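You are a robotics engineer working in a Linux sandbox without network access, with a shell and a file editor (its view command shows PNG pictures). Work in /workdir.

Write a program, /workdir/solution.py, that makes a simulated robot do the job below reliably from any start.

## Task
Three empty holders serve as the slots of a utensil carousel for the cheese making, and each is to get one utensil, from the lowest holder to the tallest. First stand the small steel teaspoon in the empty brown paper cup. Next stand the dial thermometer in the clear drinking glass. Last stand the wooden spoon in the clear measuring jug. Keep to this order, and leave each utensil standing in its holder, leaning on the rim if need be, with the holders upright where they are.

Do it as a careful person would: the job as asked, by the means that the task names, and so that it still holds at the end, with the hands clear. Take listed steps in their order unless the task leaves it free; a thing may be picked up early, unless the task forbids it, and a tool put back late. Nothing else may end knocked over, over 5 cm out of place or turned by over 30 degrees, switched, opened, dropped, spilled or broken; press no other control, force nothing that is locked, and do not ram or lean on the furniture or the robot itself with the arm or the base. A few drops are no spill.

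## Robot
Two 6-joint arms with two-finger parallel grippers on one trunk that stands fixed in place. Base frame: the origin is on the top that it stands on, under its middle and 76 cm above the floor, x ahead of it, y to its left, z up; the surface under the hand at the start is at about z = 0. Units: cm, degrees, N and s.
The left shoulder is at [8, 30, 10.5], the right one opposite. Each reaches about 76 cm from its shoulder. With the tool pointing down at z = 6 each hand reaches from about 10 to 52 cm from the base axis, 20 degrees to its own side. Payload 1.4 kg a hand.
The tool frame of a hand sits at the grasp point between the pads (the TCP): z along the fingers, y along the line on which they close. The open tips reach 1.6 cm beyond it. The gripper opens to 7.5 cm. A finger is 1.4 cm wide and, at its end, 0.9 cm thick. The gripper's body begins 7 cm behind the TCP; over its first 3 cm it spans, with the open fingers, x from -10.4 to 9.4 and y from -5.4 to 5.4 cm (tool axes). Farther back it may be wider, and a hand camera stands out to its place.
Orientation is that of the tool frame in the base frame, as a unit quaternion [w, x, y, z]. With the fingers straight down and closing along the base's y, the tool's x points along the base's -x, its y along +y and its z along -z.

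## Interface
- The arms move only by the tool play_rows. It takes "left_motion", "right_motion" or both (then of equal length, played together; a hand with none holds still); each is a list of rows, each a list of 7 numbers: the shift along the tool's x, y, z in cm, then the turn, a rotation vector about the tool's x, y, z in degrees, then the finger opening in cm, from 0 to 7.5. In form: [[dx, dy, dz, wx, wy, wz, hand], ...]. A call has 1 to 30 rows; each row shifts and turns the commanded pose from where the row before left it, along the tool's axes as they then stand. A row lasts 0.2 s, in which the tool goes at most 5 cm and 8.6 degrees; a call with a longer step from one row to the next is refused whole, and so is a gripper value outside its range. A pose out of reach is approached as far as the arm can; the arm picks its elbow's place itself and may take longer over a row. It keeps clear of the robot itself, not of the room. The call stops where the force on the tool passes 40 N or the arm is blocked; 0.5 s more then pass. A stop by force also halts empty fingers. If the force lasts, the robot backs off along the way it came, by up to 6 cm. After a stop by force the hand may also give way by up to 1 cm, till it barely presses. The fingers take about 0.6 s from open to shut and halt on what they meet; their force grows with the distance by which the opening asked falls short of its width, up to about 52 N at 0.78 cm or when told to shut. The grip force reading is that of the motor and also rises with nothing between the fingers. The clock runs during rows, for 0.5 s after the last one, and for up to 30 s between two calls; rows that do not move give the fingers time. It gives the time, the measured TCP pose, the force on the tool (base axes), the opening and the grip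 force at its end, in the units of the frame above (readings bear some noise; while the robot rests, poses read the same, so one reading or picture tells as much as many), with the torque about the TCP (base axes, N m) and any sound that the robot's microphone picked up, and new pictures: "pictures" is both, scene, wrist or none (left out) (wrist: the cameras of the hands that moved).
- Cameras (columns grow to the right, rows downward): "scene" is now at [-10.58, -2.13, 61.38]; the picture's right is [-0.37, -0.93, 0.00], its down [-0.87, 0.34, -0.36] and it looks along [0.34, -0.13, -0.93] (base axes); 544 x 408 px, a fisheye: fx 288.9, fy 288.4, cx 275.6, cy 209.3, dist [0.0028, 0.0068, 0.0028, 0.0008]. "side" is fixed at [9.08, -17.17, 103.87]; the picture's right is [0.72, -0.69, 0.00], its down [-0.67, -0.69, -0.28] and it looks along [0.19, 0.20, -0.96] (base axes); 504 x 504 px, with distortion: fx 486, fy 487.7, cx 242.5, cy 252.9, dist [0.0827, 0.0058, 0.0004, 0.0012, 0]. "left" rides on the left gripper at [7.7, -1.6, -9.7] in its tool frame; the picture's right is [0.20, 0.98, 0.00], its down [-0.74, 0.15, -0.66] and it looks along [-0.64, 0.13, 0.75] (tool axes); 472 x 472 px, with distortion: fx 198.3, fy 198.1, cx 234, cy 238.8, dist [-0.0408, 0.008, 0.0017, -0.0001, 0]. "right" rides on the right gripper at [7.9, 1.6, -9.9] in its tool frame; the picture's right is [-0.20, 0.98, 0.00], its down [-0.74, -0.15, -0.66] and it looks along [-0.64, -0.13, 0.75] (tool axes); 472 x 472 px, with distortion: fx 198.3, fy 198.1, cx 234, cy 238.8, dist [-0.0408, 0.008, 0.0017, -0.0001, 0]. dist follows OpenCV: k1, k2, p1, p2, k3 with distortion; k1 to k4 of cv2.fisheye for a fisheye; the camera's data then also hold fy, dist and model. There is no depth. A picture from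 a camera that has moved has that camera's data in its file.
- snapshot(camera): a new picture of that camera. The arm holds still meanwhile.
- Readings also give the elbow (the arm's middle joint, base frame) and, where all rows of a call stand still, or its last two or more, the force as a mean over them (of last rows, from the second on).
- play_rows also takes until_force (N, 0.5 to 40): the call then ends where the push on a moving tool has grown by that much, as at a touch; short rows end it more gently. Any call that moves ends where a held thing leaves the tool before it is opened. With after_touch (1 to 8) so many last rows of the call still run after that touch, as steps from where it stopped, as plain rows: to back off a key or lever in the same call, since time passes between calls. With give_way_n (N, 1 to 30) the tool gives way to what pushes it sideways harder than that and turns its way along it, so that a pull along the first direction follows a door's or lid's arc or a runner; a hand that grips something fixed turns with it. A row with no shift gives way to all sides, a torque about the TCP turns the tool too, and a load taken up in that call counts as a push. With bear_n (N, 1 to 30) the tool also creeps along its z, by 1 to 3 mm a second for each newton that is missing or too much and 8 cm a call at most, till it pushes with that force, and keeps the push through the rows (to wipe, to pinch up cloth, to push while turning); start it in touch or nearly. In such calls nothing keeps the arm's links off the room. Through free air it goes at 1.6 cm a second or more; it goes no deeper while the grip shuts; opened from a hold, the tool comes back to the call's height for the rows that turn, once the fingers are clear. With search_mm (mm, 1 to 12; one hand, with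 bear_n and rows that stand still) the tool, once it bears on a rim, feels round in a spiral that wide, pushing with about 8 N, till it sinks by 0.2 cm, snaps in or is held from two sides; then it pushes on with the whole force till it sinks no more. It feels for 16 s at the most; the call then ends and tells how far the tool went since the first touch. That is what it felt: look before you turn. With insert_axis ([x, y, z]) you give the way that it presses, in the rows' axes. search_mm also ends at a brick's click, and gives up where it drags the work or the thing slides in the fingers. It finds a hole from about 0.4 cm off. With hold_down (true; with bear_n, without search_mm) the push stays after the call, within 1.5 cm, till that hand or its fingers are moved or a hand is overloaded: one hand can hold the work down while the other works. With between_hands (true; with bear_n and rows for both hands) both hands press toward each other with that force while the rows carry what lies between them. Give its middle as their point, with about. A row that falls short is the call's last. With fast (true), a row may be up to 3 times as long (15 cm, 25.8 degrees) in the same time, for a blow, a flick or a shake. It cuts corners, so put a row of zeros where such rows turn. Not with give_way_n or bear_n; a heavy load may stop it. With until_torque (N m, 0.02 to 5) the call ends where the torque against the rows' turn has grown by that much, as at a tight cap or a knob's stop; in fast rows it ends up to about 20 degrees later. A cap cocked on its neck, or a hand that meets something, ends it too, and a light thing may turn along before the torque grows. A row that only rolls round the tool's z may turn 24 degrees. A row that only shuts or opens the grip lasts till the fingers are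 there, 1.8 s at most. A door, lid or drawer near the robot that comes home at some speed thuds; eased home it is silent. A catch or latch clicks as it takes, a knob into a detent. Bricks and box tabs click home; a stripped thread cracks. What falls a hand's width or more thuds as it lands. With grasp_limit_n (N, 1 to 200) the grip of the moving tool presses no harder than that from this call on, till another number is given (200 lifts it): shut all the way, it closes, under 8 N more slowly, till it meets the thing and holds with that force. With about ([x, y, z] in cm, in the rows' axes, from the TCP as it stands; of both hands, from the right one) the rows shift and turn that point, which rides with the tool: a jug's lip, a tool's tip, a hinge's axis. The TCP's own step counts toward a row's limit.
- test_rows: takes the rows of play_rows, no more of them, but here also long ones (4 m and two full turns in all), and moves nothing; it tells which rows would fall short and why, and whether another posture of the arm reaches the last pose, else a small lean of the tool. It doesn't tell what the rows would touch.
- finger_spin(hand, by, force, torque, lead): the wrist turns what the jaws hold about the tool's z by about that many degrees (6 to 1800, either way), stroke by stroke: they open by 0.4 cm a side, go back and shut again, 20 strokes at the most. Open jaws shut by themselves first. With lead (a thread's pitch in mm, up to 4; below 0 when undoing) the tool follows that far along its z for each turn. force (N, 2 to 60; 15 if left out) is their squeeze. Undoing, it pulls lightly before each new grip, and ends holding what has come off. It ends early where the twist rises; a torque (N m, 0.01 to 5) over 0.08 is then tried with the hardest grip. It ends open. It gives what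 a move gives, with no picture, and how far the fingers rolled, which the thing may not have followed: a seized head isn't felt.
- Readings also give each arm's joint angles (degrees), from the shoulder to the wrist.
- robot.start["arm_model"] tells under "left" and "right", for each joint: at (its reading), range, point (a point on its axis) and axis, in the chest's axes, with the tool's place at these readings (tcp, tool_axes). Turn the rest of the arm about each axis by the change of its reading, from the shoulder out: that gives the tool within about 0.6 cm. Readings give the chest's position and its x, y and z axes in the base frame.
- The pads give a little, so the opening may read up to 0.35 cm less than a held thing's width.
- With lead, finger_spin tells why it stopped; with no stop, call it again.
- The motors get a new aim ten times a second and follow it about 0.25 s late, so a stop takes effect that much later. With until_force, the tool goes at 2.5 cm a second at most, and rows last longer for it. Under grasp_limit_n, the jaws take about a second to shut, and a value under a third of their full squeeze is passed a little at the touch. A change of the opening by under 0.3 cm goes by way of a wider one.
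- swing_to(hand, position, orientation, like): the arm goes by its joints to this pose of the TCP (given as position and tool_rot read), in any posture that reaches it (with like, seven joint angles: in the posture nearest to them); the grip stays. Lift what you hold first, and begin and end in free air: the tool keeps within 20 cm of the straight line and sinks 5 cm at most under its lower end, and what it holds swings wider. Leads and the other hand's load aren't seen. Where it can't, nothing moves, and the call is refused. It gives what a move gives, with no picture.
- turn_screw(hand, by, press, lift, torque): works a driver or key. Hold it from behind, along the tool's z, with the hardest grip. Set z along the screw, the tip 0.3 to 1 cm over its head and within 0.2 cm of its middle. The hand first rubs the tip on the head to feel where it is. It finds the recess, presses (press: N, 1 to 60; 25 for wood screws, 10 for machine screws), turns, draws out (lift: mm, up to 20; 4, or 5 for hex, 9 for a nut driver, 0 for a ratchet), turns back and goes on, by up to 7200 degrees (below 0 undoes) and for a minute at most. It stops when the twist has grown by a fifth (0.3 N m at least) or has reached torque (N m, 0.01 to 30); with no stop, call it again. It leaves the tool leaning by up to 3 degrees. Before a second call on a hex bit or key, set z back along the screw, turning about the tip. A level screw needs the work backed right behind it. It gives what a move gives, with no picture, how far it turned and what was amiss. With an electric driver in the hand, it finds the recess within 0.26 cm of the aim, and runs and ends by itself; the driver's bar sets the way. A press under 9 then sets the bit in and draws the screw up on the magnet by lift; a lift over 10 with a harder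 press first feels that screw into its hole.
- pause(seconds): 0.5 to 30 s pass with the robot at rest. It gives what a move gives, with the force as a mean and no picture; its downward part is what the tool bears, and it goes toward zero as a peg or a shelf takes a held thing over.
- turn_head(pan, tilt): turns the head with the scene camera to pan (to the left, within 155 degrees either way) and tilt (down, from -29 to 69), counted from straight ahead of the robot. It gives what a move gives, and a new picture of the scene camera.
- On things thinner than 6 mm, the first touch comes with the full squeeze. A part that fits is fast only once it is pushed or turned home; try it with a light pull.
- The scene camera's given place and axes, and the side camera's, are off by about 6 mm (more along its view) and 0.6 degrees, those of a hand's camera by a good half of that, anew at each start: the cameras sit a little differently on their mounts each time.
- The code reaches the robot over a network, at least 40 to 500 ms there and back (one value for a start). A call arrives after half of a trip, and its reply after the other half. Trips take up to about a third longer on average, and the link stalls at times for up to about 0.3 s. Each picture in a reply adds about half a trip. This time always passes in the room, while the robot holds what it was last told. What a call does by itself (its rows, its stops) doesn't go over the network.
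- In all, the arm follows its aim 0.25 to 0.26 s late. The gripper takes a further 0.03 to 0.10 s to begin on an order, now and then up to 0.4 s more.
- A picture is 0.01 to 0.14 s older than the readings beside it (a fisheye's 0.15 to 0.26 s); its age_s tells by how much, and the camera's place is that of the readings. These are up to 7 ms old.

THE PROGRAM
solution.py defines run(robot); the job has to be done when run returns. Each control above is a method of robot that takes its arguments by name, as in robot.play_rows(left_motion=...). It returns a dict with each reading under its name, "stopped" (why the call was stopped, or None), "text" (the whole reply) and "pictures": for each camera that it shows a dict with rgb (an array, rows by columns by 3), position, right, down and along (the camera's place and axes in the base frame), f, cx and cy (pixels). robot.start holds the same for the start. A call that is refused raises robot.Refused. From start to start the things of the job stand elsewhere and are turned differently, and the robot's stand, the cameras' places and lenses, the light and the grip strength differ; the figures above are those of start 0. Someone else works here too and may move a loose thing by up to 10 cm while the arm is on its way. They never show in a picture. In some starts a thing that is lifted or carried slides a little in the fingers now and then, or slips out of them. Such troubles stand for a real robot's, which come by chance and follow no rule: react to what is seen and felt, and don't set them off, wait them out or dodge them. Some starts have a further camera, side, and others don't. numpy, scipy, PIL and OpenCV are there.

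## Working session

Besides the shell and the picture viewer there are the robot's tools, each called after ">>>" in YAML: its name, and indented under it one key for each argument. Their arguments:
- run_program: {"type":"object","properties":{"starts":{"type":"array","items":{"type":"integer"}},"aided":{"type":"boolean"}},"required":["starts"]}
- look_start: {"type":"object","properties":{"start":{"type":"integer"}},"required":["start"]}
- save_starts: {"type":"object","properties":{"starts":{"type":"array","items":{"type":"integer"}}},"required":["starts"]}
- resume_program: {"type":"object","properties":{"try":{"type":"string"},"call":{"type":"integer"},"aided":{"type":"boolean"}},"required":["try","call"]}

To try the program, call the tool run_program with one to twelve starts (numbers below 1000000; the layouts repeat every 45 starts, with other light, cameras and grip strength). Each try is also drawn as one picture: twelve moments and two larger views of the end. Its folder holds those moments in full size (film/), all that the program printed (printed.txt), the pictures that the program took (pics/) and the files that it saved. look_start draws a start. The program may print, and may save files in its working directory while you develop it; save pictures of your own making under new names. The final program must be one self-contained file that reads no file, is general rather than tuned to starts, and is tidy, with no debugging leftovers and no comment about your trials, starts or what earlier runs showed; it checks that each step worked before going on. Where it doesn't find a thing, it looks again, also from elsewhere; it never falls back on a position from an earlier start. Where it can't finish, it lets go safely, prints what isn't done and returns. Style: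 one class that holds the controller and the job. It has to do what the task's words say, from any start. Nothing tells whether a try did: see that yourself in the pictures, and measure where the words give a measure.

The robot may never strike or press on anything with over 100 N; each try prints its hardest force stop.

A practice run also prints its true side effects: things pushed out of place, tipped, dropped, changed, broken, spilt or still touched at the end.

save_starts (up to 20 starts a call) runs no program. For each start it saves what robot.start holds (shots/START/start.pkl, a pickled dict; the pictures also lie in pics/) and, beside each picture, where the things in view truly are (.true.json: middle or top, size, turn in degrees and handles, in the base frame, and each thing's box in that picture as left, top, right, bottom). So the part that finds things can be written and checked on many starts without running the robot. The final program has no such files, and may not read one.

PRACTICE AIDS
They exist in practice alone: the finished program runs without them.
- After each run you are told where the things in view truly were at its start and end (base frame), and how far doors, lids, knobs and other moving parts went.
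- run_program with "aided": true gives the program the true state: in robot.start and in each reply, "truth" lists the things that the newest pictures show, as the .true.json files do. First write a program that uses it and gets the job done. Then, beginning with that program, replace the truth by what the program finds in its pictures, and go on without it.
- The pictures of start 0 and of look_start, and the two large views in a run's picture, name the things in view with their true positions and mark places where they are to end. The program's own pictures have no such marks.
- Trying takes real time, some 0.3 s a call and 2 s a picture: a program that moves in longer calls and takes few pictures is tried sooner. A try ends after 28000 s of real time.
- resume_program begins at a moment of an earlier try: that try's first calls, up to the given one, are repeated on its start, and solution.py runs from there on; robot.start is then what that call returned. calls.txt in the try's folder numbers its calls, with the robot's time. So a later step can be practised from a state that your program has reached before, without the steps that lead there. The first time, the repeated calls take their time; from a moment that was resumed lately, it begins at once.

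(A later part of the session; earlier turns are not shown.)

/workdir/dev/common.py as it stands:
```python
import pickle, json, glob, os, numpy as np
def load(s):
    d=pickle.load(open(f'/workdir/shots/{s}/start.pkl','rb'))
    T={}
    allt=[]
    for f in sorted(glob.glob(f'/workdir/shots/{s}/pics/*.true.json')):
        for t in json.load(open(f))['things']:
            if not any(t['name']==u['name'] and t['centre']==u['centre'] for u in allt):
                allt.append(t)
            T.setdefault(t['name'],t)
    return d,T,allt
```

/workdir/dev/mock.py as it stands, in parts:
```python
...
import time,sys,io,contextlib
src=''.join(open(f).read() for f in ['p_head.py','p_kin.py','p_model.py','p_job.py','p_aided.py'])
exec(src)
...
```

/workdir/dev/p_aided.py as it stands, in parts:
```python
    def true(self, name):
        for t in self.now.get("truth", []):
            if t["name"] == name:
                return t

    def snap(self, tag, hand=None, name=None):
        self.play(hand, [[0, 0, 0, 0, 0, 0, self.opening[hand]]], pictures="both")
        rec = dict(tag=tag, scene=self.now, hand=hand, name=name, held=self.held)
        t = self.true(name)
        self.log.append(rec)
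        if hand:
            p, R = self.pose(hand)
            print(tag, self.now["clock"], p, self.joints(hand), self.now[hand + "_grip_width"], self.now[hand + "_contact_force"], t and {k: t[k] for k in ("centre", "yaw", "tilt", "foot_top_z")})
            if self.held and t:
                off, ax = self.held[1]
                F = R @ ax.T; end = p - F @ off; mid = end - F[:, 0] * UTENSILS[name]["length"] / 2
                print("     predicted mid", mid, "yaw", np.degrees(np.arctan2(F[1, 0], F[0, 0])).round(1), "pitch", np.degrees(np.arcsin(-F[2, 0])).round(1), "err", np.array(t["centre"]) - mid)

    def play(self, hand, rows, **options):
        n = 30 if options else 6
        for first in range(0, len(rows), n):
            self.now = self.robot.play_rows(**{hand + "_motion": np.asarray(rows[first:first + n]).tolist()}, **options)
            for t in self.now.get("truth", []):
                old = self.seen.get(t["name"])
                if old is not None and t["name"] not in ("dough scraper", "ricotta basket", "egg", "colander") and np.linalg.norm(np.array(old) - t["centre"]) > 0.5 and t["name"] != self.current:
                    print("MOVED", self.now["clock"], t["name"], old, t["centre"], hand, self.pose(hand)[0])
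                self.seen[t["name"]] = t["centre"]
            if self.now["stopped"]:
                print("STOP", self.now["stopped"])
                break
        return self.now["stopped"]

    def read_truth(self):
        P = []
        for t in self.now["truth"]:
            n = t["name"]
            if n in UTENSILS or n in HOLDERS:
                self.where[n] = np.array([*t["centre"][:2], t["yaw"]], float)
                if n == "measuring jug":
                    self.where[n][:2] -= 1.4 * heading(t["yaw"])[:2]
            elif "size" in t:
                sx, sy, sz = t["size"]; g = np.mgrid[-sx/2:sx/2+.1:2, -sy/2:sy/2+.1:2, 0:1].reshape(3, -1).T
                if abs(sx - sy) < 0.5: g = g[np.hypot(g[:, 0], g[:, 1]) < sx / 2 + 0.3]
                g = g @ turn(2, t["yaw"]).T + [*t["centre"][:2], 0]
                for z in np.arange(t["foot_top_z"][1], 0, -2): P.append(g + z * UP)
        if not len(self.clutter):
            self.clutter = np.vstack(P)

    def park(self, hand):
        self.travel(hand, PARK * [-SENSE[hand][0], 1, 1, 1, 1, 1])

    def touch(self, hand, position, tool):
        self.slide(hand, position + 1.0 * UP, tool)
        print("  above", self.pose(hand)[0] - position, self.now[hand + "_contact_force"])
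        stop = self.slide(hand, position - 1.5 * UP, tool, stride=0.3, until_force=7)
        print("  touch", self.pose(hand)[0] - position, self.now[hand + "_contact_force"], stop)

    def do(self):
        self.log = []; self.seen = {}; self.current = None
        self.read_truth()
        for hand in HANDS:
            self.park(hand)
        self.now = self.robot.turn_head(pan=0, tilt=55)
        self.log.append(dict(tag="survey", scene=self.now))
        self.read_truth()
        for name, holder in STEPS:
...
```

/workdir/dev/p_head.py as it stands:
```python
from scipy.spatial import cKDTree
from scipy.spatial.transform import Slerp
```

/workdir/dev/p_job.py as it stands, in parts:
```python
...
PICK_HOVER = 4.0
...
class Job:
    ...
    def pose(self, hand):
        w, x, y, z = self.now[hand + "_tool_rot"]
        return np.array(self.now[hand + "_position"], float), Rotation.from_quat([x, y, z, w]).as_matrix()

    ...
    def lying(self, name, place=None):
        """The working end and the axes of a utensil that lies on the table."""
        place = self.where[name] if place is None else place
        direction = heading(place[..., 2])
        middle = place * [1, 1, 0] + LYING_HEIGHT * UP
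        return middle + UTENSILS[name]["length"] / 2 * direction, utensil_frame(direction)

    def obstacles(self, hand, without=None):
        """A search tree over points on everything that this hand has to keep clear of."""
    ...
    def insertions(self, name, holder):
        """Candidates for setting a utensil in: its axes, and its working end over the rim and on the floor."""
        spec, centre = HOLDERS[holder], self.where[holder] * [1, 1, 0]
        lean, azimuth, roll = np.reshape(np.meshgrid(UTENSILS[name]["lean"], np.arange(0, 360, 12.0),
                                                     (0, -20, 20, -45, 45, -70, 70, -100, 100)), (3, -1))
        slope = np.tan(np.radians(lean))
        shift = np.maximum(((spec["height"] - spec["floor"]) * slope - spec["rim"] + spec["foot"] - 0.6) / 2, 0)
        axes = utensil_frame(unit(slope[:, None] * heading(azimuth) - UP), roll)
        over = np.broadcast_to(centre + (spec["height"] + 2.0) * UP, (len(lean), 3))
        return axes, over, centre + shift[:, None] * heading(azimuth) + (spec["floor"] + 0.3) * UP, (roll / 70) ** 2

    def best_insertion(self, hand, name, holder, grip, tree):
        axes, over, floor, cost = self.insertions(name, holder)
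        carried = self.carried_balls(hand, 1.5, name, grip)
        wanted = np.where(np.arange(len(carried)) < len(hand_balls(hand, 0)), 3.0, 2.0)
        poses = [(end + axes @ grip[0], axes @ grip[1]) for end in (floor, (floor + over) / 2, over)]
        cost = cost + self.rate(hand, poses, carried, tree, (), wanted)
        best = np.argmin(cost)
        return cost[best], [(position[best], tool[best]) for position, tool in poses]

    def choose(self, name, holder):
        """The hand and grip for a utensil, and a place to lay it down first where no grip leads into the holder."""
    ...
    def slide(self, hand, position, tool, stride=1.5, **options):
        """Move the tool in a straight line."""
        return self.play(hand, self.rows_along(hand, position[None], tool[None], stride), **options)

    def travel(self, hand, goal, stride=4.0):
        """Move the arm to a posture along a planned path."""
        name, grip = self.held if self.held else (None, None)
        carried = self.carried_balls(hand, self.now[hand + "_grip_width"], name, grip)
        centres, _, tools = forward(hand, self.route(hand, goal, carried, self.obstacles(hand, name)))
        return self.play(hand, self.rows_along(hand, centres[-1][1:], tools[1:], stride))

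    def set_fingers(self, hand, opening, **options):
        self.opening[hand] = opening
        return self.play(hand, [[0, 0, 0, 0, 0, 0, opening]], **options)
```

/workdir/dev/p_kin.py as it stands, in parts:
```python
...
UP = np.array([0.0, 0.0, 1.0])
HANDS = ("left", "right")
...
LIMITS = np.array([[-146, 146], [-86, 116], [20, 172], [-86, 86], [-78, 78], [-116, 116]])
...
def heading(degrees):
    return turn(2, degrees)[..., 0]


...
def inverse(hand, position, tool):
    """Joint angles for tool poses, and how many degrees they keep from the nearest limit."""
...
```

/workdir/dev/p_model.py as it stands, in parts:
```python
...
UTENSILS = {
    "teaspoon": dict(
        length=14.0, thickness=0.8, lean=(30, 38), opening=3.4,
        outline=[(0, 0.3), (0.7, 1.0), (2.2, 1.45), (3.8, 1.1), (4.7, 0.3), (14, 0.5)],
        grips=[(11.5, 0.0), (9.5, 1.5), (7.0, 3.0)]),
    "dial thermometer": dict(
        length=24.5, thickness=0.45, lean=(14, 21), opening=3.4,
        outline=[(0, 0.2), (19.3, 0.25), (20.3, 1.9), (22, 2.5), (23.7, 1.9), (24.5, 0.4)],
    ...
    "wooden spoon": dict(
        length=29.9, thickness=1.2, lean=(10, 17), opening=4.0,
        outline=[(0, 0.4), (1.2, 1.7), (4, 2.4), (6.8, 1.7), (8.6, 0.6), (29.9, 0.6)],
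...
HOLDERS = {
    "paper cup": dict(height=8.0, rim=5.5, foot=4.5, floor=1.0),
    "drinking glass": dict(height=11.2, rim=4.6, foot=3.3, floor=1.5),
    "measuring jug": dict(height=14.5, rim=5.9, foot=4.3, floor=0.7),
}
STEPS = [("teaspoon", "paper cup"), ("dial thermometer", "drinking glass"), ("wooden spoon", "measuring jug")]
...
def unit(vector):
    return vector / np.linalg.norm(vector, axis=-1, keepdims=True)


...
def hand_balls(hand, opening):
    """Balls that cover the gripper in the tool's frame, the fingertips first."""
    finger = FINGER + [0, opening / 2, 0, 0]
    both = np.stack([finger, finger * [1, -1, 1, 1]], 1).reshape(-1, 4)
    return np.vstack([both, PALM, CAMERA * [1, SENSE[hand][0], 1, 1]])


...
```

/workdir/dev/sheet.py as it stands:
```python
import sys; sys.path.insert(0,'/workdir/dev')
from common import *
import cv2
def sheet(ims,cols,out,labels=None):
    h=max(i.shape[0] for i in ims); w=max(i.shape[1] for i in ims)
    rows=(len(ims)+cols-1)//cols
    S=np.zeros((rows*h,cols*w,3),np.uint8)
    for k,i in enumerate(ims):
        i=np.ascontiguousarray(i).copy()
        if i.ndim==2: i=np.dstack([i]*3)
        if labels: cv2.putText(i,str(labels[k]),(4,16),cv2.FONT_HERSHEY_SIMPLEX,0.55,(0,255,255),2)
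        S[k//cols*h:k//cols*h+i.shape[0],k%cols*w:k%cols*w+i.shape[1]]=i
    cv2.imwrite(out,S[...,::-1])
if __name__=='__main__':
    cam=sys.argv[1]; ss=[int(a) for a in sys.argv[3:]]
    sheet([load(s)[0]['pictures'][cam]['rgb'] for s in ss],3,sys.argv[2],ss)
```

```bash
cd /workdir; ls runs; ls runs/007_start3; cat > dev/t1.py <<'E'
import pickle,numpy as np
for r in ('007_start0','007_start3'):
    L=pickle.load(open(f'/workdir/runs/{r}/log.pkl','rb'))
    for e in L:
        if e['tag'] in('in','released','clear'):
            T={t['name']:t for t in e['scene']['truth']}
            h={'teaspoon':'paper cup','dial thermometer':'drinking glass','wooden spoon':'measuring jug'}[e['name']]
            t=T.get(e['name']); u=T.get(h)
            print(r,e['tag'],e['name'],t and {k:t[k] for k in t if k not in('name','box','size')},u and u['centre'])
E
python3 dev/t1.py
```

```text
004_start0
005_start0
005_start3
006_start0
006_start3
007_start0
007_start3
calls.txt
film
film.png
log.pkl
pics
printed.txt
solution.py
007_start0 in teaspoon {'centre': [31.6, -17.9, 7.8], 'yaw': 150.0, 'tilt': 63, 'foot_top_z': [1.2, 14.4], 'handles': [[32.4, -18.4, 9.5]]} [29.7, -16.7, 4.0]
007_start0 released teaspoon {'centre': [31.1, -17.9, 5.8], 'yaw': 147.0, 'tilt': 42, 'foot_top_z': [0.6, 10.9], 'handles': [[32.4, -18.7, 7.0]]} [29.7, -16.7, 4.0]
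007_start0 clear teaspoon {'centre': [31.1, -17.9, 5.8], 'yaw': 147.0, 'tilt': 42, 'foot_top_z': [0.6, 10.9], 'handles': [[32.4, -18.7, 7.0]]} [29.7, -16.7, 4.0]
007_start0 in dial thermometer {'centre': [45.1, -11.5, 13.6], 'yaw': 114.0, 'tilt': 75, 'foot_top_z': [1.6, 25.7]} [45.0, -9.2, 5.6]
007_start0 released dial thermometer {'centre': [48.3, -28.4, 1.4], 'yaw': -174.0, 'tilt': 176, 'foot_top_z': [0.0, 2.7]} [45.0, -9.2, 5.6]
007_start0 clear dial thermometer {'centre': [48.3, -28.4, 1.4], 'yaw': -174.0, 'tilt': 176, 'foot_top_z': [0.0, 2.7]} [45.0, -9.2, 5.6]
007_start0 in wooden spoon {'centre': [46.6, 7.3, 15.6], 'yaw': 153.0, 'tilt': 81, 'foot_top_z': [0.7, 30.5], 'handles': [[47.6, 6.8, 21.4]]} [45.1, 10.3, 7.3]
007_start0 released wooden spoon {'centre': [48.4, 6.6, 12.9], 'yaw': 148.0, 'tilt': 57, 'foot_top_z': [-0.2, 26.0], 'handles': [[51.2, 4.8, 17.9]]} [45.1, 10.4, 7.3]
007_start0 clear wooden spoon {'centre': [48.4, 6.6, 12.9], 'yaw': 148.0, 'tilt': 57, 'foot_top_z': [-0.2, 26.0], 'handles': [[51.2, 4.8, 17.9]]} [45.1, 10.4, 7.3]
007_start3 in teaspoon {'centre': [35.7, -18.7, 7.0], 'yaw': -99.0, 'tilt': 59, 'foot_top_z': [0.7, 13.4], 'handles': [[35.8, -17.7, 8.7]]} [35.5, -20.0, 4.0]
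007_start3 released teaspoon {'centre': [35.8, -18.3, 5.7], 'yaw': -99.0, 'tilt': 41, 'foot_top_z': [0.6, 10.9], 'handles': [[36.0, -16.8, 7.0]]} [35.5, -20.0, 4.0]
007_start3 clear teaspoon {'centre': [35.8, -18.3, 5.7], 'yaw': -99.0, 'tilt': 41, 'foot_top_z': [0.6, 10.9], 'handles': [[36.0, -16.8, 7.0]]} [35.5, -20.0, 4.0]
007_start3 in dial thermometer {'centre': [48.1, 0.2, 13.8], 'yaw': -87.0, 'tilt': 82, 'foot_top_z': [1.3, 26.2]} [48.9, -3.3, 5.6]
007_start3 released dial thermometer {'centre': [48.6, 1.6, 12.0], 'yaw': -91.0, 'tilt': 86, 'foot_top_z': [1.4, 22.7]} [48.9, -3.3, 5.6]
007_start3 clear dial thermometer {'centre': [48.6, 1.6, 12.0], 'yaw': -91.0, 'tilt': 86, 'foot_top_z': [1.4, 22.7]} [48.9, -3.3, 5.6]
007_start3 in wooden spoon {'centre': [52.6, 14.5, 15.8], 'yaw': 147.0, 'tilt': 83, 'foot_top_z': [0.8, 30.8], 'handles': [[53.4, 14.0, 21.7]]} [50.0, 17.1, 7.3]
007_start3 released wooden spoon {'centre': [53.6, 14.2, 12.9], 'yaw': 153.0, 'tilt': 57, 'foot_top_z': [-0.1, 26.0], 'handles': [[56.6, 12.7, 17.9]]} [50.0, 17.1, 7.3]
007_start3 clear wooden spoon {'centre': [53.6, 14.2, 12.9], 'yaw': 153.0, 'tilt': 57, 'foot_top_z': [-0.1, 26.0], 'handles': [[56.6, 12.7, 17.9]]} [50.0, 17.1, 7.3]
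```

```bash
cd /workdir/dev; cat > t2.py <<'E'
from sheet import *
L=pickle.load(open(f'/workdir/runs/007_start3/log.pkl','rb'))
ims=[];lab=[]
for e in L:
    if e['tag'] in('survey','over','clear','in') and (e['tag']=='survey' or e['name']=='dial thermometer' or (e['tag']=='clear')):
        ims.append(e['scene']['pictures']['scene']['rgb']); lab.append(e['tag'])
sheet(ims,3,'/workdir/view/a.png',lab)
E
python3 t2.py
```

```text
(no output)
```

View /workdir/view/a.png

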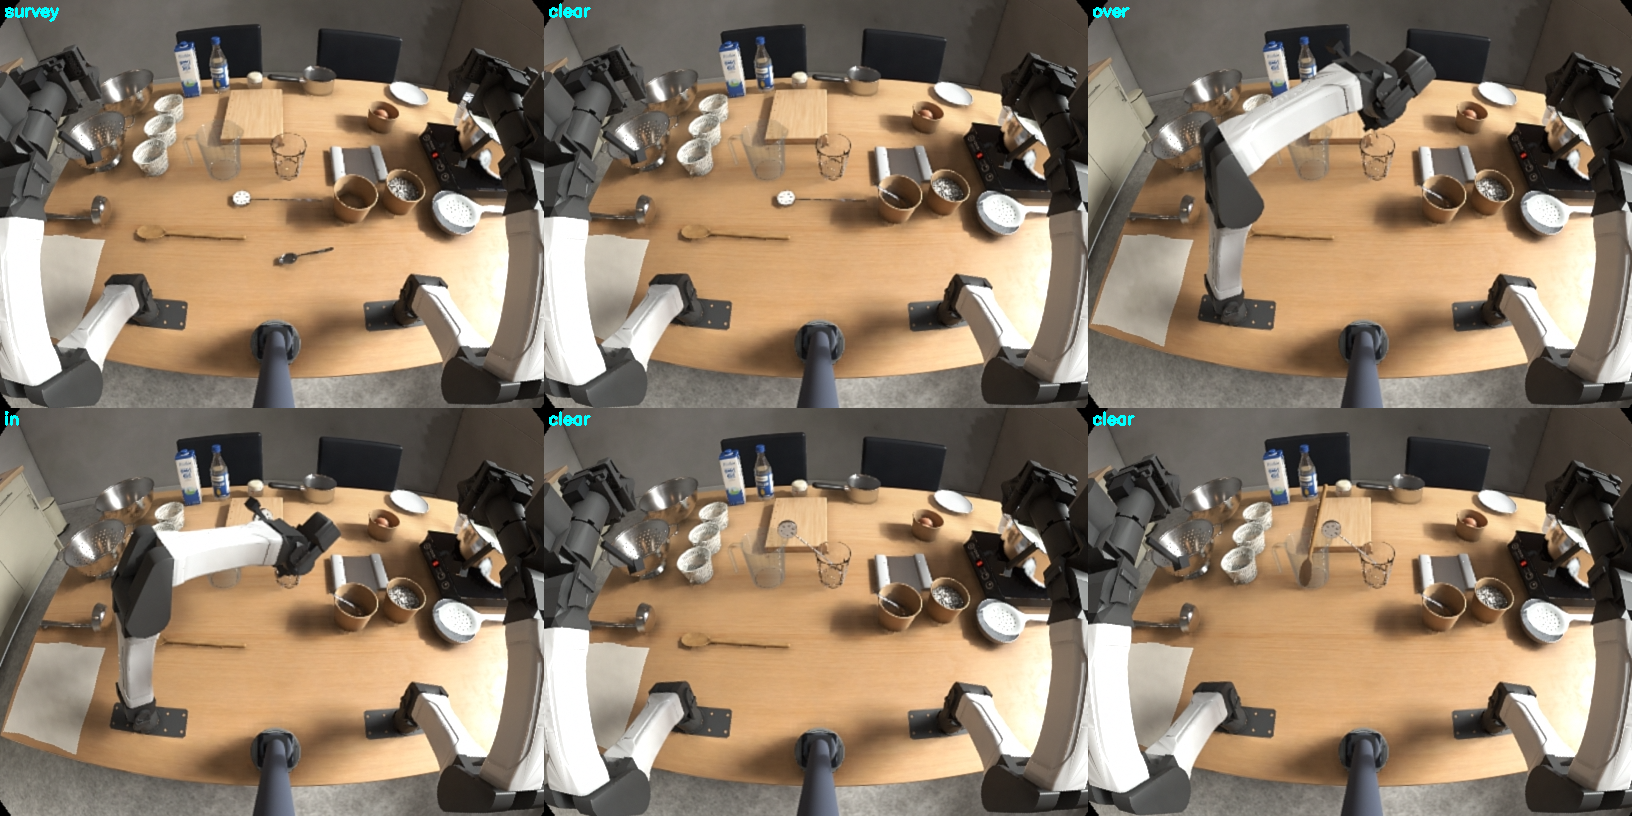

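```bash
cd /workdir/dev; python3 - <<'E'
import re
s=open('p_model.py').read()
s=s.replace('length=14.0, thickness=0.8, lean=(30, 38)','length=14.0, thickness=0.8, lean=(26, 34)')
s=s.replace('length=24.5, thickness=0.45, lean=(14, 21)','length=24.5, thickness=0.45, lean=(28, 31)')
s=s.replace('length=29.9, thickness=1.2, lean=(10, 17)','length=29.9, thickness=1.2, lean=(13, 20)')
s=s.replace('rim=4.6, foot=3.3, floor=1.5','rim=4.6, foot=3.3, floor=1.4').replace('foot=4.5, floor=1.0','foot=4.5, floor=0.7').replace('foot=4.3, floor=0.7','foot=4.3, floor=0.5')
open('p_model.py','w').write(s)
s=open('p_job.py').read()
s=s.replace('''shift = np.maximum(((spec["height"] - spec["floor"]) * slope - spec["rim"] + spec["foot"] - 0.6) / 2, 0)''','''shift = (spec["height"] - spec["floor"] - 0.3) * slope - spec["rim"] + 1.4''')
s=s.replace('''        wanted = np.where(np.arange(len(carried)) < len(hand_balls(hand, 0)), 3.0, 2.0)
''','''        wanted = np.where(np.arange(len(carried)) < len(hand_balls(hand, 0)), 3.0, 1.0)
''')
open('p_job.py','w').write(s)
s=open('p_aided.py').read()
s=s[:s.index('    def do(self):')]+'''    def tell(self, tag, hand, name, holder):
        t, u = self.true(name), self.true(holder)
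        if t and u:
            c = np.array(u["centre"], float)
            if holder == "measuring jug": c -= 1.4 * heading(u["yaw"])
            L = UTENSILS[name]["length"]
            lean = np.degrees(np.arccos(np.clip((t["foot_top_z"][1] - t["foot_top_z"][0] - 0.6) / L, 0, 1)))
            d = heading(t["yaw"]); tip = np.array(t["centre"]) + d * L / 2 * np.sin(np.radians(lean)) - c
            self.out += f" | {tag} lean {lean:.0f} tip {tip @ d:.1f} {np.cross(d, tip)[2]:.1f} z{t['foot_top_z'][0]} H{np.array(u['centre'][:2]) - self.h0} t{u.get('tilt')}"

    def do(self):
        self.log = []; self.seen = {}; self.current = None
        rng = np.random.default_rng(int(abs(self.now["pictures"]["scene"]["f"]) * 1000))
        self.read_truth()
        for hand in HANDS:
            self.park(hand)
        for pan in (40, 0):
            self.now = self.robot.turn_head(pan=pan, tilt=55)
            self.log.append(dict(tag="survey", scene=self.now))
            self.read_truth()
        pan = np.degrees(np.arctan2(self.where["drinking glass"][1], 55))
        self.now = self.robot.turn_head(pan=pan, tilt=55)
        self.log.append(dict(tag="survey", scene=self.now))
        for name, holder in STEPS:
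            for attempt in range(6):
                self.read_truth()
                cost, (hand, grip, _), place = self.choose(name, holder)
                end, axes = self.lying(name)
                position, tool = end + axes @ grip[0], axes @ grip[1]
                self.opening[hand] = UTENSILS[name]["opening"]
                self.travel(hand, np.clip(inverse(hand, position + 14 * UP, tool)[0], *(LIMITS + [3, -3]).T))
                self.snap("high", hand, name)
                before = dict(self.where); self.read_truth()
                if any(np.linalg.norm(before[n][:2] - self.where[n][:2]) > 1 for n in before):
                    continue
                self.travel(hand, inverse(hand, position + PICK_HOVER * UP, tool)[0], 2.5)
                self.snap("hover", hand, name)
                self.current = name
                self.touch(hand, position, tool)
                self.set_fingers(hand, 0.0)
                self.held = name, grip
                self.slide(hand, position + PICK_HOVER * UP, tool)
                self.snap("lifted", hand, name)
                if place is None:
                    break
                end, axes = self.lying(name, place)
                position, tool = end + axes @ grip[0], axes @ grip[1]
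                self.travel(hand, inverse(hand, position + PICK_HOVER * UP, tool)[0], 3.0)
                self.touch(hand, position, tool)
                self.set_fingers(hand, UTENSILS[name]["opening"])
                self.held = None
                self.where[name] = place
                self.slide(hand, position + PICK_HOVER * UP, tool)
                self.park(hand)
                self.snap("laid", hand, name)
            for attempt in range(2):
                cost, (floor, middle, over) = self.best_insertion(hand, name, holder, grip, self.obstacles(hand, name))
                self.travel(hand, inverse(hand, *over)[0], 3.0)
                self.snap("over", hand, name)
                before = self.where[holder]; self.read_truth()
                if np.linalg.norm(before[:2] - self.where[holder][:2]) < 1: break
            axes = floor[1] @ grip[1].T
            d = unit(axes[:, 0] * [1, 1, 0]); e = rng.choice([-1.5, 0, 1.5]), rng.choice([-1.0, 0, 1.0])
            if name != "dial thermometer": e = (0, 0)
            off = e[0] * d + e[1] * np.cross(UP, d)
            self.h0 = np.array(self.true(holder)["centre"][:2]) if self.true(holder) else 0
            self.out = f"{name[:4]} {hand[0]} c{cost:.1f} e{e[0]},{e[1]} lean {np.degrees(np.arccos(-axes[2, 0])):.0f} w{self.now[hand + '_grip_width']}"
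            self.slide(hand, over[0] + off, over[1])
            self.slide(hand, floor[0] + off, floor[1], stride=1.0)
            self.snap("in", hand, name); self.tell("in", hand, name, holder)
            self.set_fingers(hand, 1.8)
            self.set_fingers(hand, 4.5)
            self.held = None
            self.standing[name] = (floor[0] - axes @ grip[0], axes)
            self.slide(hand, floor[0] + off - 4 * floor[1][:, 2] + 1.0 * UP, floor[1])
            self.park(hand)
            self.snap("clear", hand, name); self.tell("end", hand, name, holder)
            print(self.out)


def run(robot):
    import pickle
    np.set_printoptions(precision=1, suppress=True, linewidth=200)
    job = Job(robot)
    try:
        job.do()
    finally:
        pickle.dump(job.log, open("log.pkl", "wb"))
'''
s=s.replace('''        if hand:
            p, R''','''        if False:
            p, R''')
s=re.sub(r'        print\("  (above|touch).*\n','',s)
s=s.replace('n = 30 if options else 6','n = 30 if options else 10')
s=s.replace('''print("MOVED", self.now["clock"], t["name"], old, t["centre"], hand, self.pose(hand)[0])''','''print("MOVED", self.now["clock"], t["name"], old[:2], t["centre"][:2], self.log and self.log[-1]["tag"], self.pose(hand)[0])''')
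s=s.replace('''t["name"] not in ("dough scraper", "ricotta basket", "egg", "colander")''','''(t["name"] in UTENSILS or t["name"] in HOLDERS)''')
s=s.replace('''            if n in UTENSILS or n in HOLDERS:
''','''            if n in self.standing or (self.held and n == self.held[0]):
                continue
            if n in UTENSILS or n in HOLDERS:
''')
open('p_aided.py','w').write(s)
E
cat p_head.py p_kin.py p_model.py p_job.py p_aided.py > ../solution.py
sed -i 's/s.st\[h+._grip_width.\]=rows\[-1\]\[6\]/&/' mock.py
python3 mock.py 0 1 2 4 5 6
```

```text
0 363 3.0 7.4 9 
1 388 3.0 7.8 9 
2 536 6.1 5.2 42 Trouble('no clear way')['<module>30', 'do521', 'travel400', 'route357']
4 872 1.3 11.9 28 
5 347 3.0 7.8 8 
6 384 3.0 8.1 8 
```

>>> run_program:
  starts: [0,1,4,5,6]
  aided: true

```text
start 0: the program ran to its end; ended at 135 s after 80 calls; force stops 0; side effects: none; picture: runs/008_start0/film.png
truly, at the start (base frame, cm): teaspoon middle [10.0, -9.9, 0.7], turned 56.0 degrees; paper cup middle [29.7, -16.7, 4.0], turned 24.0 degrees; dial thermometer middle [31.9, 15.3, 0.6], turned 85.0 degrees; drinking glass middle [45.0, -9.2, 5.6], turned -170.0 degrees; wooden spoon middle [21.4, 8.0, 0.8], turned -100.0 degrees; measuring jug middle [45.1, 10.3, 7.3], turned 98.0 degrees; paper cup of salt middle [33.1, -34.7, 4.0], turned 10.0 degrees; dough scraper middle [47.7, -27.4, 0.6], turned 90.0 degrees; ricotta basket middle [47.0, 38.5, 3.6], turned -90.0 degrees; dough scraper middle [46.1, -23.2, 0.9], turned -93.0 degrees; ricotta basket middle [60.0, 39.0, 3.6], turned -73.0 degrees; hob plus button middle [40.6, -52.7, 3.8], slid to -0.0 (shut 0.0, open 0.2); hob minus button middle [44.6, -52.7, 3.8], slid to -0.0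 (shut 0.0, open 0.2); steel dish middle [27.7, -51.5, 1.6], turned -90.0 degrees; ladle middle [26.5, 62.0, 4.4], turned -88.0 degrees; hob power button middle [59.0, -52.7, 3.8], slid to -0.0 (shut 0.0, open 0.2)
truly, at the end (base frame, cm): teaspoon middle [4.8, -16.2, 0.7], turned 56.0 degrees; paper cup middle [29.7, -16.7, 4.0], turned 24.0 degrees; dial thermometer middle [43.0, -12.5, 11.1], turned 62.0 degrees; drinking glass middle [45.1, -9.1, 5.6], turned -171.0 degrees; wooden spoon middle [49.0, 7.9, 12.9], turned 169.0 degrees; measuring jug middle [45.1, 10.3, 7.3], turned 98.0 degrees; paper cup of salt middle [33.1, -34.7, 4.0], turned 10.0 degrees
truly, parts that move: hob plus button slides from 0 (shut) to 2 (open) mm: -0 at the start, -0 to -0 on the way, -0 at the end; hob minus button slides from 0 (shut) to 2 (open) mm: -0 at the start, -0 to -0 on the way, -0 at the end; hob power button slides from 0 (shut) to 2 (open) mm: -0 at the start, -0 to -0 on the way, -0 at the end
MOVED 22.5 teaspoon [10.0, -9.9] [6.2, -14.1] high [  7.2 -14.3   5.8]
MOVED 23.2 teaspoon [6.2, -14.1] [4.6, -15.9] high [  7.1 -14.3   5.8]
STOP stopped in row 3 (right hand): the force on the tool changed by as much as was asked; the commanded pose now lies on the row's line, as far along as the tool got
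teas r c0.2 e0,0 lean 26 w0.0 | in lean 83 tip -6.6 20.9 z-0.4 H[0. 0.] t0 | end lean 83 tip -6.6 20.9 z-0.4 H[0. 0.] t0
STOP stopped in row 4 (left hand): the force on the tool changed by as much as was asked; the commanded pose now lies on the row's line, as far along as the tool got
dial l c0.4 e-1.5,0.0 lean 28 w0.24 | in lean 23 tip -0.1 0.4 z0.4 H[-0.2 -0.2] t2 | end lean 27 tip 1.6 0.3 z-0.1 H[0.1 0.1] t0
STOP stopped in row 7 (left hand): the force on the tool changed by as much as was asked; the commanded pose now lies on the row's line, as far along as the tool got
wood l c0.4 e0,0 lean 13 w1.06 | in lean 14 tip -0.6 0.7 z0.6 H[0. 0.] t0 | end lean 29 tip 3.5 0.3 z-0.4 H[0. 0.] t0

start 1: the program ran to its end; ended at 178 s after 92 calls; force stops 0; side effects: jug was pushed out of place; picture: runs/008_start1/film.png
truly, at the start (base frame, cm): teaspoon middle [27.0, -25.6, 0.7], turned 88.0 degrees; paper cup middle [37.0, -23.0, 4.0], turned -90.0 degrees; dial thermometer middle [36.7, 18.2, 0.6], turned 84.0 degrees; drinking glass middle [38.9, -8.8, 5.6], turned -162.0 degrees; wooden spoon middle [18.7, 9.1, 0.8], turned 88.0 degrees; measuring jug middle [50.7, 12.5, 7.3], turned 2.0 degrees; paper cup of salt middle [38.1, -39.7, 4.0], turned 10.0 degrees; ricotta basket middle [52.0, 33.5, 3.6], turned -90.0 degrees; dough scraper middle [51.1, -28.2, 0.9], turned -93.0 degrees; dough scraper middle [52.7, -32.4, 0.6], turned 90.0 degrees; ladle middle [31.5, 57.0, 4.4], turned -88.0 degrees; ricotta basket middle [65.0, 34.0, 3.6], turned -73.0 degrees; hob plus button middle [45.6, -57.7, 3.8], slid to -0.0 (shut 0.0, open 0.2); steel dish middle [32.7, -56.5, 1.6], turned -90.0 degrees; hob minus button middle [49.6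, -57.7, 3.8], slid to -0.0 (shut 0.0, open 0.2); colander middle [57.0, 55.0, 6.3], turned -70.0 degrees
truly, at the end (base frame, cm): teaspoon middle [36.8, -21.7, 5.6], turned -95.0 degrees; paper cup middle [37.0, -23.0, 4.0], turned -90.0 degrees; dial thermometer middle [39.8, -13.3, 12.1], turned 97.0 degrees; drinking glass middle [38.8, -8.7, 5.6], turned -162.0 degrees; wooden spoon middle [50.2, 3.0, 14.8], turned 59.0 degrees; measuring jug middle [54.1, 7.6, 7.3], turned 7.0 degrees; paper cup of salt middle [38.1, -39.7, 4.0], turned 10.0 degrees
truly, parts that move: hob plus button slides from 0 (shut) to 2 (open) mm: -0 at the start, -0 to -0 on the way, -0 at the end; hob minus button slides from 0 (shut) to 2 (open) mm: -0 at the start, -0 to -0 on the way, -0 at the end
STOP stopped in row 6 (right hand): the force on the tool changed by as much as was asked; the commanded pose now lies on the row's line, as far along as the tool got
teas r c0.2 e0,0 lean 26 w0.7 | in lean 23 tip -1.3 -0.3 z0.7 H[0. 0.] t0 | end lean 47 tip 3.9 -0.3 z0.5 H[0. 0.] t0
MOVED 68.8 measuring jug [50.7, 12.5] [45.3, 10.3] clear [39.5 11.3 16.3]
MOVED 74.5 measuring jug [45.0, 10.4] [48.9, 7.2] high [40.7  7.9 13.8]
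MOVED 89.3 measuring jug [48.9, 7.2] [54.1, 7.6] high [36.3 10.9 15.3]
STOP stopped in row 8 (left hand): the force on the tool changed by as much as was asked; the commanded pose now lies on the row's line, as far along as the tool got
MOVED 126.8 drinking glass [38.9, -8.9] [39.0, -9.4] over [ 41.1 -15.3  17.4]
MOVED 128.7 drinking glass [39.0, -9.4] [38.8, -8.7] in [ 41.1 -15.3  17.3]
dial l c0.0 e-1.5,0.0 lean 28 w0.23 | in lean 28 tip 0.7 0.7 z1.3 H[ 0.1 -0.6] t5 | end lean 35 tip 2.3 -0.4 z1.7 H[-0.1  0.1] t0
STOP stopped in row 5 (left hand): the force on the tool changed by as much as was asked; the commanded pose now lies on the row's line, as far along as the tool got
wood l c0.8 e0,0 lean 13 w1.1 | in lean 8 tip -2.7 -0.3 z0.1 H[0. 0.] t0 | end lean 11 tip -2.1 -0.1 z-0.1 H[0. 0.] t0

start 4: the program ran to its end; ended at 251 s after 122 calls; force stops 0; side effects: none; picture: runs/008_start4/film.png
truly, at the start (base frame, cm): teaspoon middle [15.7, -22.3, 0.7], turned 172.0 degrees; paper cup middle [32.0, -18.0, 4.0], turned -90.0 degrees; dial thermometer middle [33.5, -0.4, 0.6], turned -90.0 degrees; drinking glass middle [43.7, -4.2, 5.6], turned 162.0 degrees; wooden spoon middle [21.2, 7.4, 0.8], turned -69.0 degrees; measuring jug middle [43.0, 13.5, 7.3], turned -90.0 degrees; paper cup of salt middle [33.1, -34.7, 4.0], turned 10.0 degrees; ricotta basket middle [47.0, 38.5, 3.6], turned -90.0 degrees; dough scraper middle [47.7, -27.4, 0.6], turned 90.0 degrees; dough scraper middle [46.1, -23.2, 0.9], turned -93.0 degrees; ricotta basket middle [60.0, 39.0, 3.6], turned -73.0 degrees; hob plus button middle [40.6, -52.7, 3.8], slid to -0.0 (shut 0.0, open 0.2); hob minus button middle [44.6, -52.7, 3.8], slid to -0.0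 (shut 0.0, open 0.2); steel dish middle [27.7, -51.5, 1.6], turned -90.0 degrees; egg middle [66.1, -36.5, 3.3], turned 23.0 degrees; ladle middle [26.5, 62.0, 4.4], turned -88.0 degrees
truly, at the end (base frame, cm): teaspoon middle [33.6, -17.4, 5.7], turned 159.0 degrees; paper cup middle [32.0, -18.0, 4.0], turned -90.0 degrees; dial thermometer middle [45.9, -0.4, 11.7], turned -122.0 degrees; drinking glass middle [43.7, -4.2, 5.6], turned 163.0 degrees; wooden spoon middle [41.2, 20.5, 12.5], turned -88.0 degrees; measuring jug middle [41.7, 14.6, 7.3], turned -85.0 degrees; ricotta basket middle [47.0, 38.5, 3.6], turned -90.0 degrees; paper cup of salt middle [33.1, -34.7, 4.0], turned 10.0 degrees
truly, parts that move: hob plus button slides from 0 (shut) to 2 (open) mm: -0 at the start, -0 to -0 on the way, -0 at the end; hob minus button slides from 0 (shut) to 2 (open) mm: -0 at the start, -0 to -0 on the way, -0 at the end; hob power button slides from 0 (shut) to 2 (open) mm: -0 at the start, -0 to -0 on the way, -0 at the end
MOVED 26.4 teaspoon [15.7, -22.3] [19.5, -25.5] high [ 17.6 -22.8   5.7]
MOVED 27.4 teaspoon [19.5, -25.5] [20.3, -26.2] high [ 17.6 -22.9   5.7]
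STOP stopped in row 7 (right hand): the force on the tool changed by as much as was asked; the commanded pose now lies on the row's line, as far along as the tool got
STOP stopped in row 7 (right hand): the force on the tool changed by as much as was asked; the commanded pose now lies on the row's line, as far along as the tool got
STOP stopped in row 7 (right hand): the force on the tool changed by as much as was asked; the commanded pose now lies on the row's line, as far along as the tool got
STOP stopped in row 7 (right hand): the force on the tool changed by as much as was asked; the commanded pose now lies on the row's line, as far along as the tool got
STOP stopped in row 5 (right hand): the force on the tool changed by as much as was asked; the commanded pose now lies on the row's line, as far along as the tool got
teas r c0.1 e0,0 lean 26 w0.15 | in lean 24 tip 0.6 -1.0 z1.0 H[0. 0.] t0 | end lean 43 tip 3.5 -1.1 z0.2 H[0. 0.] t0
STOP stopped in row 5 (left hand): the force on the tool changed by as much as was asked; the commanded pose now lies on the row's line, as far along as the tool got
dial l c0.4 e-1.5,0.0 lean 28 w0.2 | in lean 24 tip 0.3 0.0 z0.6 H[0.2 0.3] t3 | end lean 34 tip 2.5 -0.1 z1.3 H[0. 0.] t0
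STOP stopped in row 6 (right hand): the force on the tool changed by as much as was asked; the commanded pose now lies on the row's line, as far along as the tool got
MOVED 236.2 measuring jug [43.0, 13.5] [42.6, 14.4] over [38.5 18.4 30.1]
MOVED 238.4 measuring jug [42.6, 14.4] [41.7, 14.6] over [38.2 18.9 23.7]
wood r c1.7 e0,0 lean 13 w1.1 | in lean 7 tip -2.4 -1.2 z0.1 H[-1.3  1.1] t0 | end lean 35 tip 4.0 -0.2 z-0.1 H[-1.3  1.1] t0

start 5: the program ran to its end; ended at 130 s after 77 calls; force stops 0; side effects: none; picture: runs/008_start5/film.png
truly, at the start (base frame, cm): teaspoon middle [14.3, -17.1, 0.7], turned -106.0 degrees; paper cup middle [37.0, -13.0, 4.0], turned -90.0 degrees; dial thermometer middle [36.8, 25.0, 0.6], turned 95.0 degrees; drinking glass middle [50.4, 1.2, 5.6], turned -92.0 degrees; wooden spoon middle [22.8, 14.4, 0.8], turned -78.0 degrees; measuring jug middle [51.3, 25.5, 7.3], turned 107.0 degrees; paper cup of salt middle [38.1, -29.7, 4.0], turned 10.0 degrees; dough scraper middle [52.7, -22.4, 0.6], turned 90.0 degrees; hob plus button middle [45.6, -47.7, 3.8], slid to -0.0 (shut 0.0, open 0.2); ricotta basket middle [52.0, 43.5, 3.6], turned -90.0 degrees; steel dish middle [32.7, -46.5, 1.6], turned -90.0 degrees; hob minus button middle [49.6, -47.7, 3.8], slid to -0.0 (shut 0.0, open 0.2); dough scraper middle [51.1, -18.2, 0.9], turned -93.0 degrees; ricotta basket middle [65.0, 44.0, 3.6], turned -73.0 degrees; skimmer middle [33.8, -59.6, 2.0], turned -86.0 degrees; ladle middle [31.5, 67.0, 4.4], turned -88.0 degrees
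truly, at the end (base frame, cm): teaspoon middle [37.5, -11.8, 5.6], turned -127.0 degrees; paper cup middle [37.0, -13.0, 4.0], turned -90.0 degrees; dial thermometer middle [50.4, -2.7, 11.1], turned 88.0 degrees; drinking glass middle [50.4, 1.2, 5.6], turned -92.0 degrees; wooden spoon middle [56.6, 22.9, 14.9], turned -179.0 degrees; measuring jug middle [51.3, 25.5, 7.3], turned 107.0 degrees; paper cup of salt middle [38.1, -29.7, 4.0], turned 10.0 degrees
truly, parts that move: hob plus button slides from 0 (shut) to 2 (open) mm: -0 at the start, -0 to -0 on the way, -0 at the end; hob minus button slides from 0 (shut) to 2 (open) mm: -0 at the start, -0 to -0 on the way, -0 at the end
MOVED 22.7 teaspoon [14.3, -17.1] [15.6, -11.4] high [ 15.6 -12.6   5.8]
MOVED 23.5 teaspoon [15.6, -11.4] [16.0, -9.5] high [ 15.5 -12.6   5.7]
STOP stopped in row 6 (right hand): the force on the tool changed by as much as was asked; the commanded pose now lies on the row's line, as far along as the tool got
teas r c0.1 e0,0 lean 26 w0.72 | in lean 24 tip -3.0 -1.4 z7.0 H[0. 0.] t0 | end lean 47 tip 3.9 -0.3 z0.5 H[0. 0.] t0
STOP stopped in row 6 (left hand): the force on the tool changed by as much as was asked; the commanded pose now lies on the row's line, as far along as the tool got
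dial l c0.1 e-1.5,0.0 lean 28 w0.22 | in lean 26 tip 0.7 0.8 z1.2 H[ 0.  -0.2] t2 | end lean 32 tip 2.7 -0.1 z0.5 H[0. 0.] t0
STOP stopped in row 7 (left hand): the force on the tool changed by as much as was asked; the commanded pose now lies on the row's line, as far along as the tool got
wood l c0.4 e0,0 lean 13 w1.1 | in lean 12 tip -1.2 1.4 z0.8 H[0. 0.] t0 | end lean 13 tip -1.4 1.3 z0.1 H[0. 0.] t0

start 6: the program ran to its end; ended at 142 s after 81 calls; force stops 0; side effects: none; picture: runs/008_start6/film.png
truly, at the start (base frame, cm): teaspoon middle [17.6, -16.8, 0.7], turned 96.0 degrees; paper cup middle [32.4, -13.8, 4.0], turned 104.0 degrees; dial thermometer middle [35.7, 8.3, 0.6], turned -80.0 degrees; drinking glass middle [50.6, 0.3, 5.6], turned 47.0 degrees; wooden spoon middle [21.6, 15.6, 0.8], turned -103.0 degrees; measuring jug middle [51.0, 18.4, 7.3], turned 90.0 degrees; paper cup of salt middle [38.1, -29.7, 4.0], turned 10.0 degrees; dough scraper middle [52.7, -22.4, 0.6], turned 90.0 degrees; hob plus button middle [45.6, -47.7, 3.8], slid to -0.0 (shut 0.0, open 0.2); ricotta basket middle [52.0, 43.5, 3.6], turned -90.0 degrees; steel dish middle [32.7, -46.5, 1.6], turned -90.0 degrees; hob minus button middle [49.6, -47.7, 3.8], slid to -0.0 (shut 0.0, open 0.2); dough scraper middle [51.1, -18.2, 0.9], turned -93.0 degrees; skimmer middle [33.8, -59.6, 2.0], turned -86.0 degrees; ricotta basket middle [65.0, 44.0, 3.6], turned -73.0 degrees; hob power button middle [64.0, -47.7, 3.8], slid to -0.0 (shut 0.0, open 0.2)
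truly, at the end (base frame, cm): teaspoon middle [32.0, -11.7, 5.8], turned -87.0 degrees; paper cup middle [32.4, -13.8, 4.0], turned 104.0 degrees; dial thermometer middle [47.0, -2.1, 11.6], turned 42.0 degrees; drinking glass middle [50.6, 0.3, 5.6], turned 47.0 degrees; wooden spoon middle [54.6, 15.6, 12.9], turned 151.0 degrees; measuring jug middle [51.0, 18.4, 7.3], turned 90.0 degrees; paper cup of salt middle [38.1, -29.7, 4.0], turned 10.0 degrees
truly, parts that move: hob plus button slides from 0 (shut) to 2 (open) mm: -0 at the start, -0 to -0 on the way, -0 at the end; hob minus button slides from 0 (shut) to 2 (open) mm: -0 at the start, -0 to -0 on the way, -0 at the end; hob power button slides from 0 (shut) to 2 (open) mm: -0 at the start, -0 to -0 on the way, -0 at the end
STOP stopped in row 5 (right hand): the force on the tool changed by as much as was asked; the commanded pose now lies on the row's line, as far along as the tool got
teas r c0.2 e0,0 lean 26 w0.79 | in lean 34 tip 1.6 -0.3 z0.6 H[0. 0.] t0 | end lean 44 tip 2.7 -0.3 z0.5 H[0. 0.] t0
STOP stopped in row 7 (left hand): the force on the tool changed by as much as was asked; the commanded pose now lies on the row's line, as far along as the tool got
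dial l c0.4 e-1.5,0.0 lean 31 w0.24 | in lean 26 tip -0.0 -1.2 z1.9 H[-0.1 -0.1] t1 | end lean 28 tip 1.5 0.6 z0.5 H[0. 0.] t0
STOP stopped in row 6 (left hand): the force on the tool changed by as much as was asked; the commanded pose now lies on the row's line, as far along as the tool got
wood l c0.4 e0,0 lean 20 w1.08 | in lean 18 tip 0.4 -1.4 z1.2 H[0. 0.] t0 | end lean 32 tip 4.1 -0.5 z-0.1 H[0. 0.] t0
```

```bash
cd /workdir/dev; cat > t2.py <<'E'
from sheet import *
L=pickle.load(open(f'/workdir/runs/008_start1/log.pkl','rb'))
ims=[];lab=[]
for e in L:
    if e.get('name')=='dial thermometer' and e['tag'] in ('high','hover','lifted'):
        s=e['scene']; print(e['tag'],s['clock'],s[e['hand']+'_position'],s[e['hand']+'_joint angles'],[(t['centre'],t['yaw']) for t in s['truth'] if 'jug' in t['name']])
        ims.append(s['pictures']['scene']['rgb']); lab.append(e['tag'])
        ims.append(s['pictures'][e['hand']]['rgb'][:408]); lab.append(e['tag'])
sheet(ims[0::2][:3]+ims[1::2][:3],3,'/workdir/view/a.png',lab[0::2][:3]*2)
E
python3 t2.py; sed -n 30,50p ../runs/008_start1/calls.txt | cut -c1-150
```

```text
high 70.4 [39.01, 11.28, 16.12] [39.5, 26.3, 0.0, 65.7, 84.4, 100.3, -55.8] [([45.0, 10.4, 7.6], 3.0)]
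high 75.3 [40.7, 7.87, 13.83] [42.8, 33.7, 0.0, 60.4, 81.6, 103.8, -51.9] [([48.9, 7.2, 9.4], 5.0)]
high 95.0 [36.13, 13.31, 15.55] [16.4, 10.7, 0.0, 88.7, 78.6, 78.6, 100.4] [([54.1, 7.6, 7.3], 7.0)]
high 105.8 [37.45, 12.16, 15.54] [35.4, 21.6, 0.0, 71.6, 82.8, 89.7, -59.9] [([54.1, 7.6, 7.3], 7.0)]
hover 108.5 [36.11, 13.49, 5.55] [35.2, 21.5, 0.0, 94.9, 63.7, 90.1, -61.1] [([54.1, 7.6, 7.3], 7.0)]
lifted 115.1 [36.32, 13.19, 5.35] [35.4, 22.3, 0.0, 94.1, 63.6, 90.1, -60.5] [([54.1, 7.6, 7.3], 7.0)]
30 55.7 s play_rows
31 58.3 s play_rows
32 59.7 s play_rows
33 60.5 s play_rows
34 66.2 s play_rows
35 68.8 s play_rows
36 69.6 s play_rows
37 70.4 s play_rows
38 74.5 s play_rows
39 75.3 s play_rows
40 89.3 s play_rows
41 91.9 s play_rows
42 94.2 s play_rows
43 95.0 s play_rows
44 100.2 s play_rows
45 102.8 s play_rows
46 105.0 s play_rows
47 105.8 s play_rows
48 107.7 s play_rows
49 108.5 s play_rows
50 109.8 s play_rows
```

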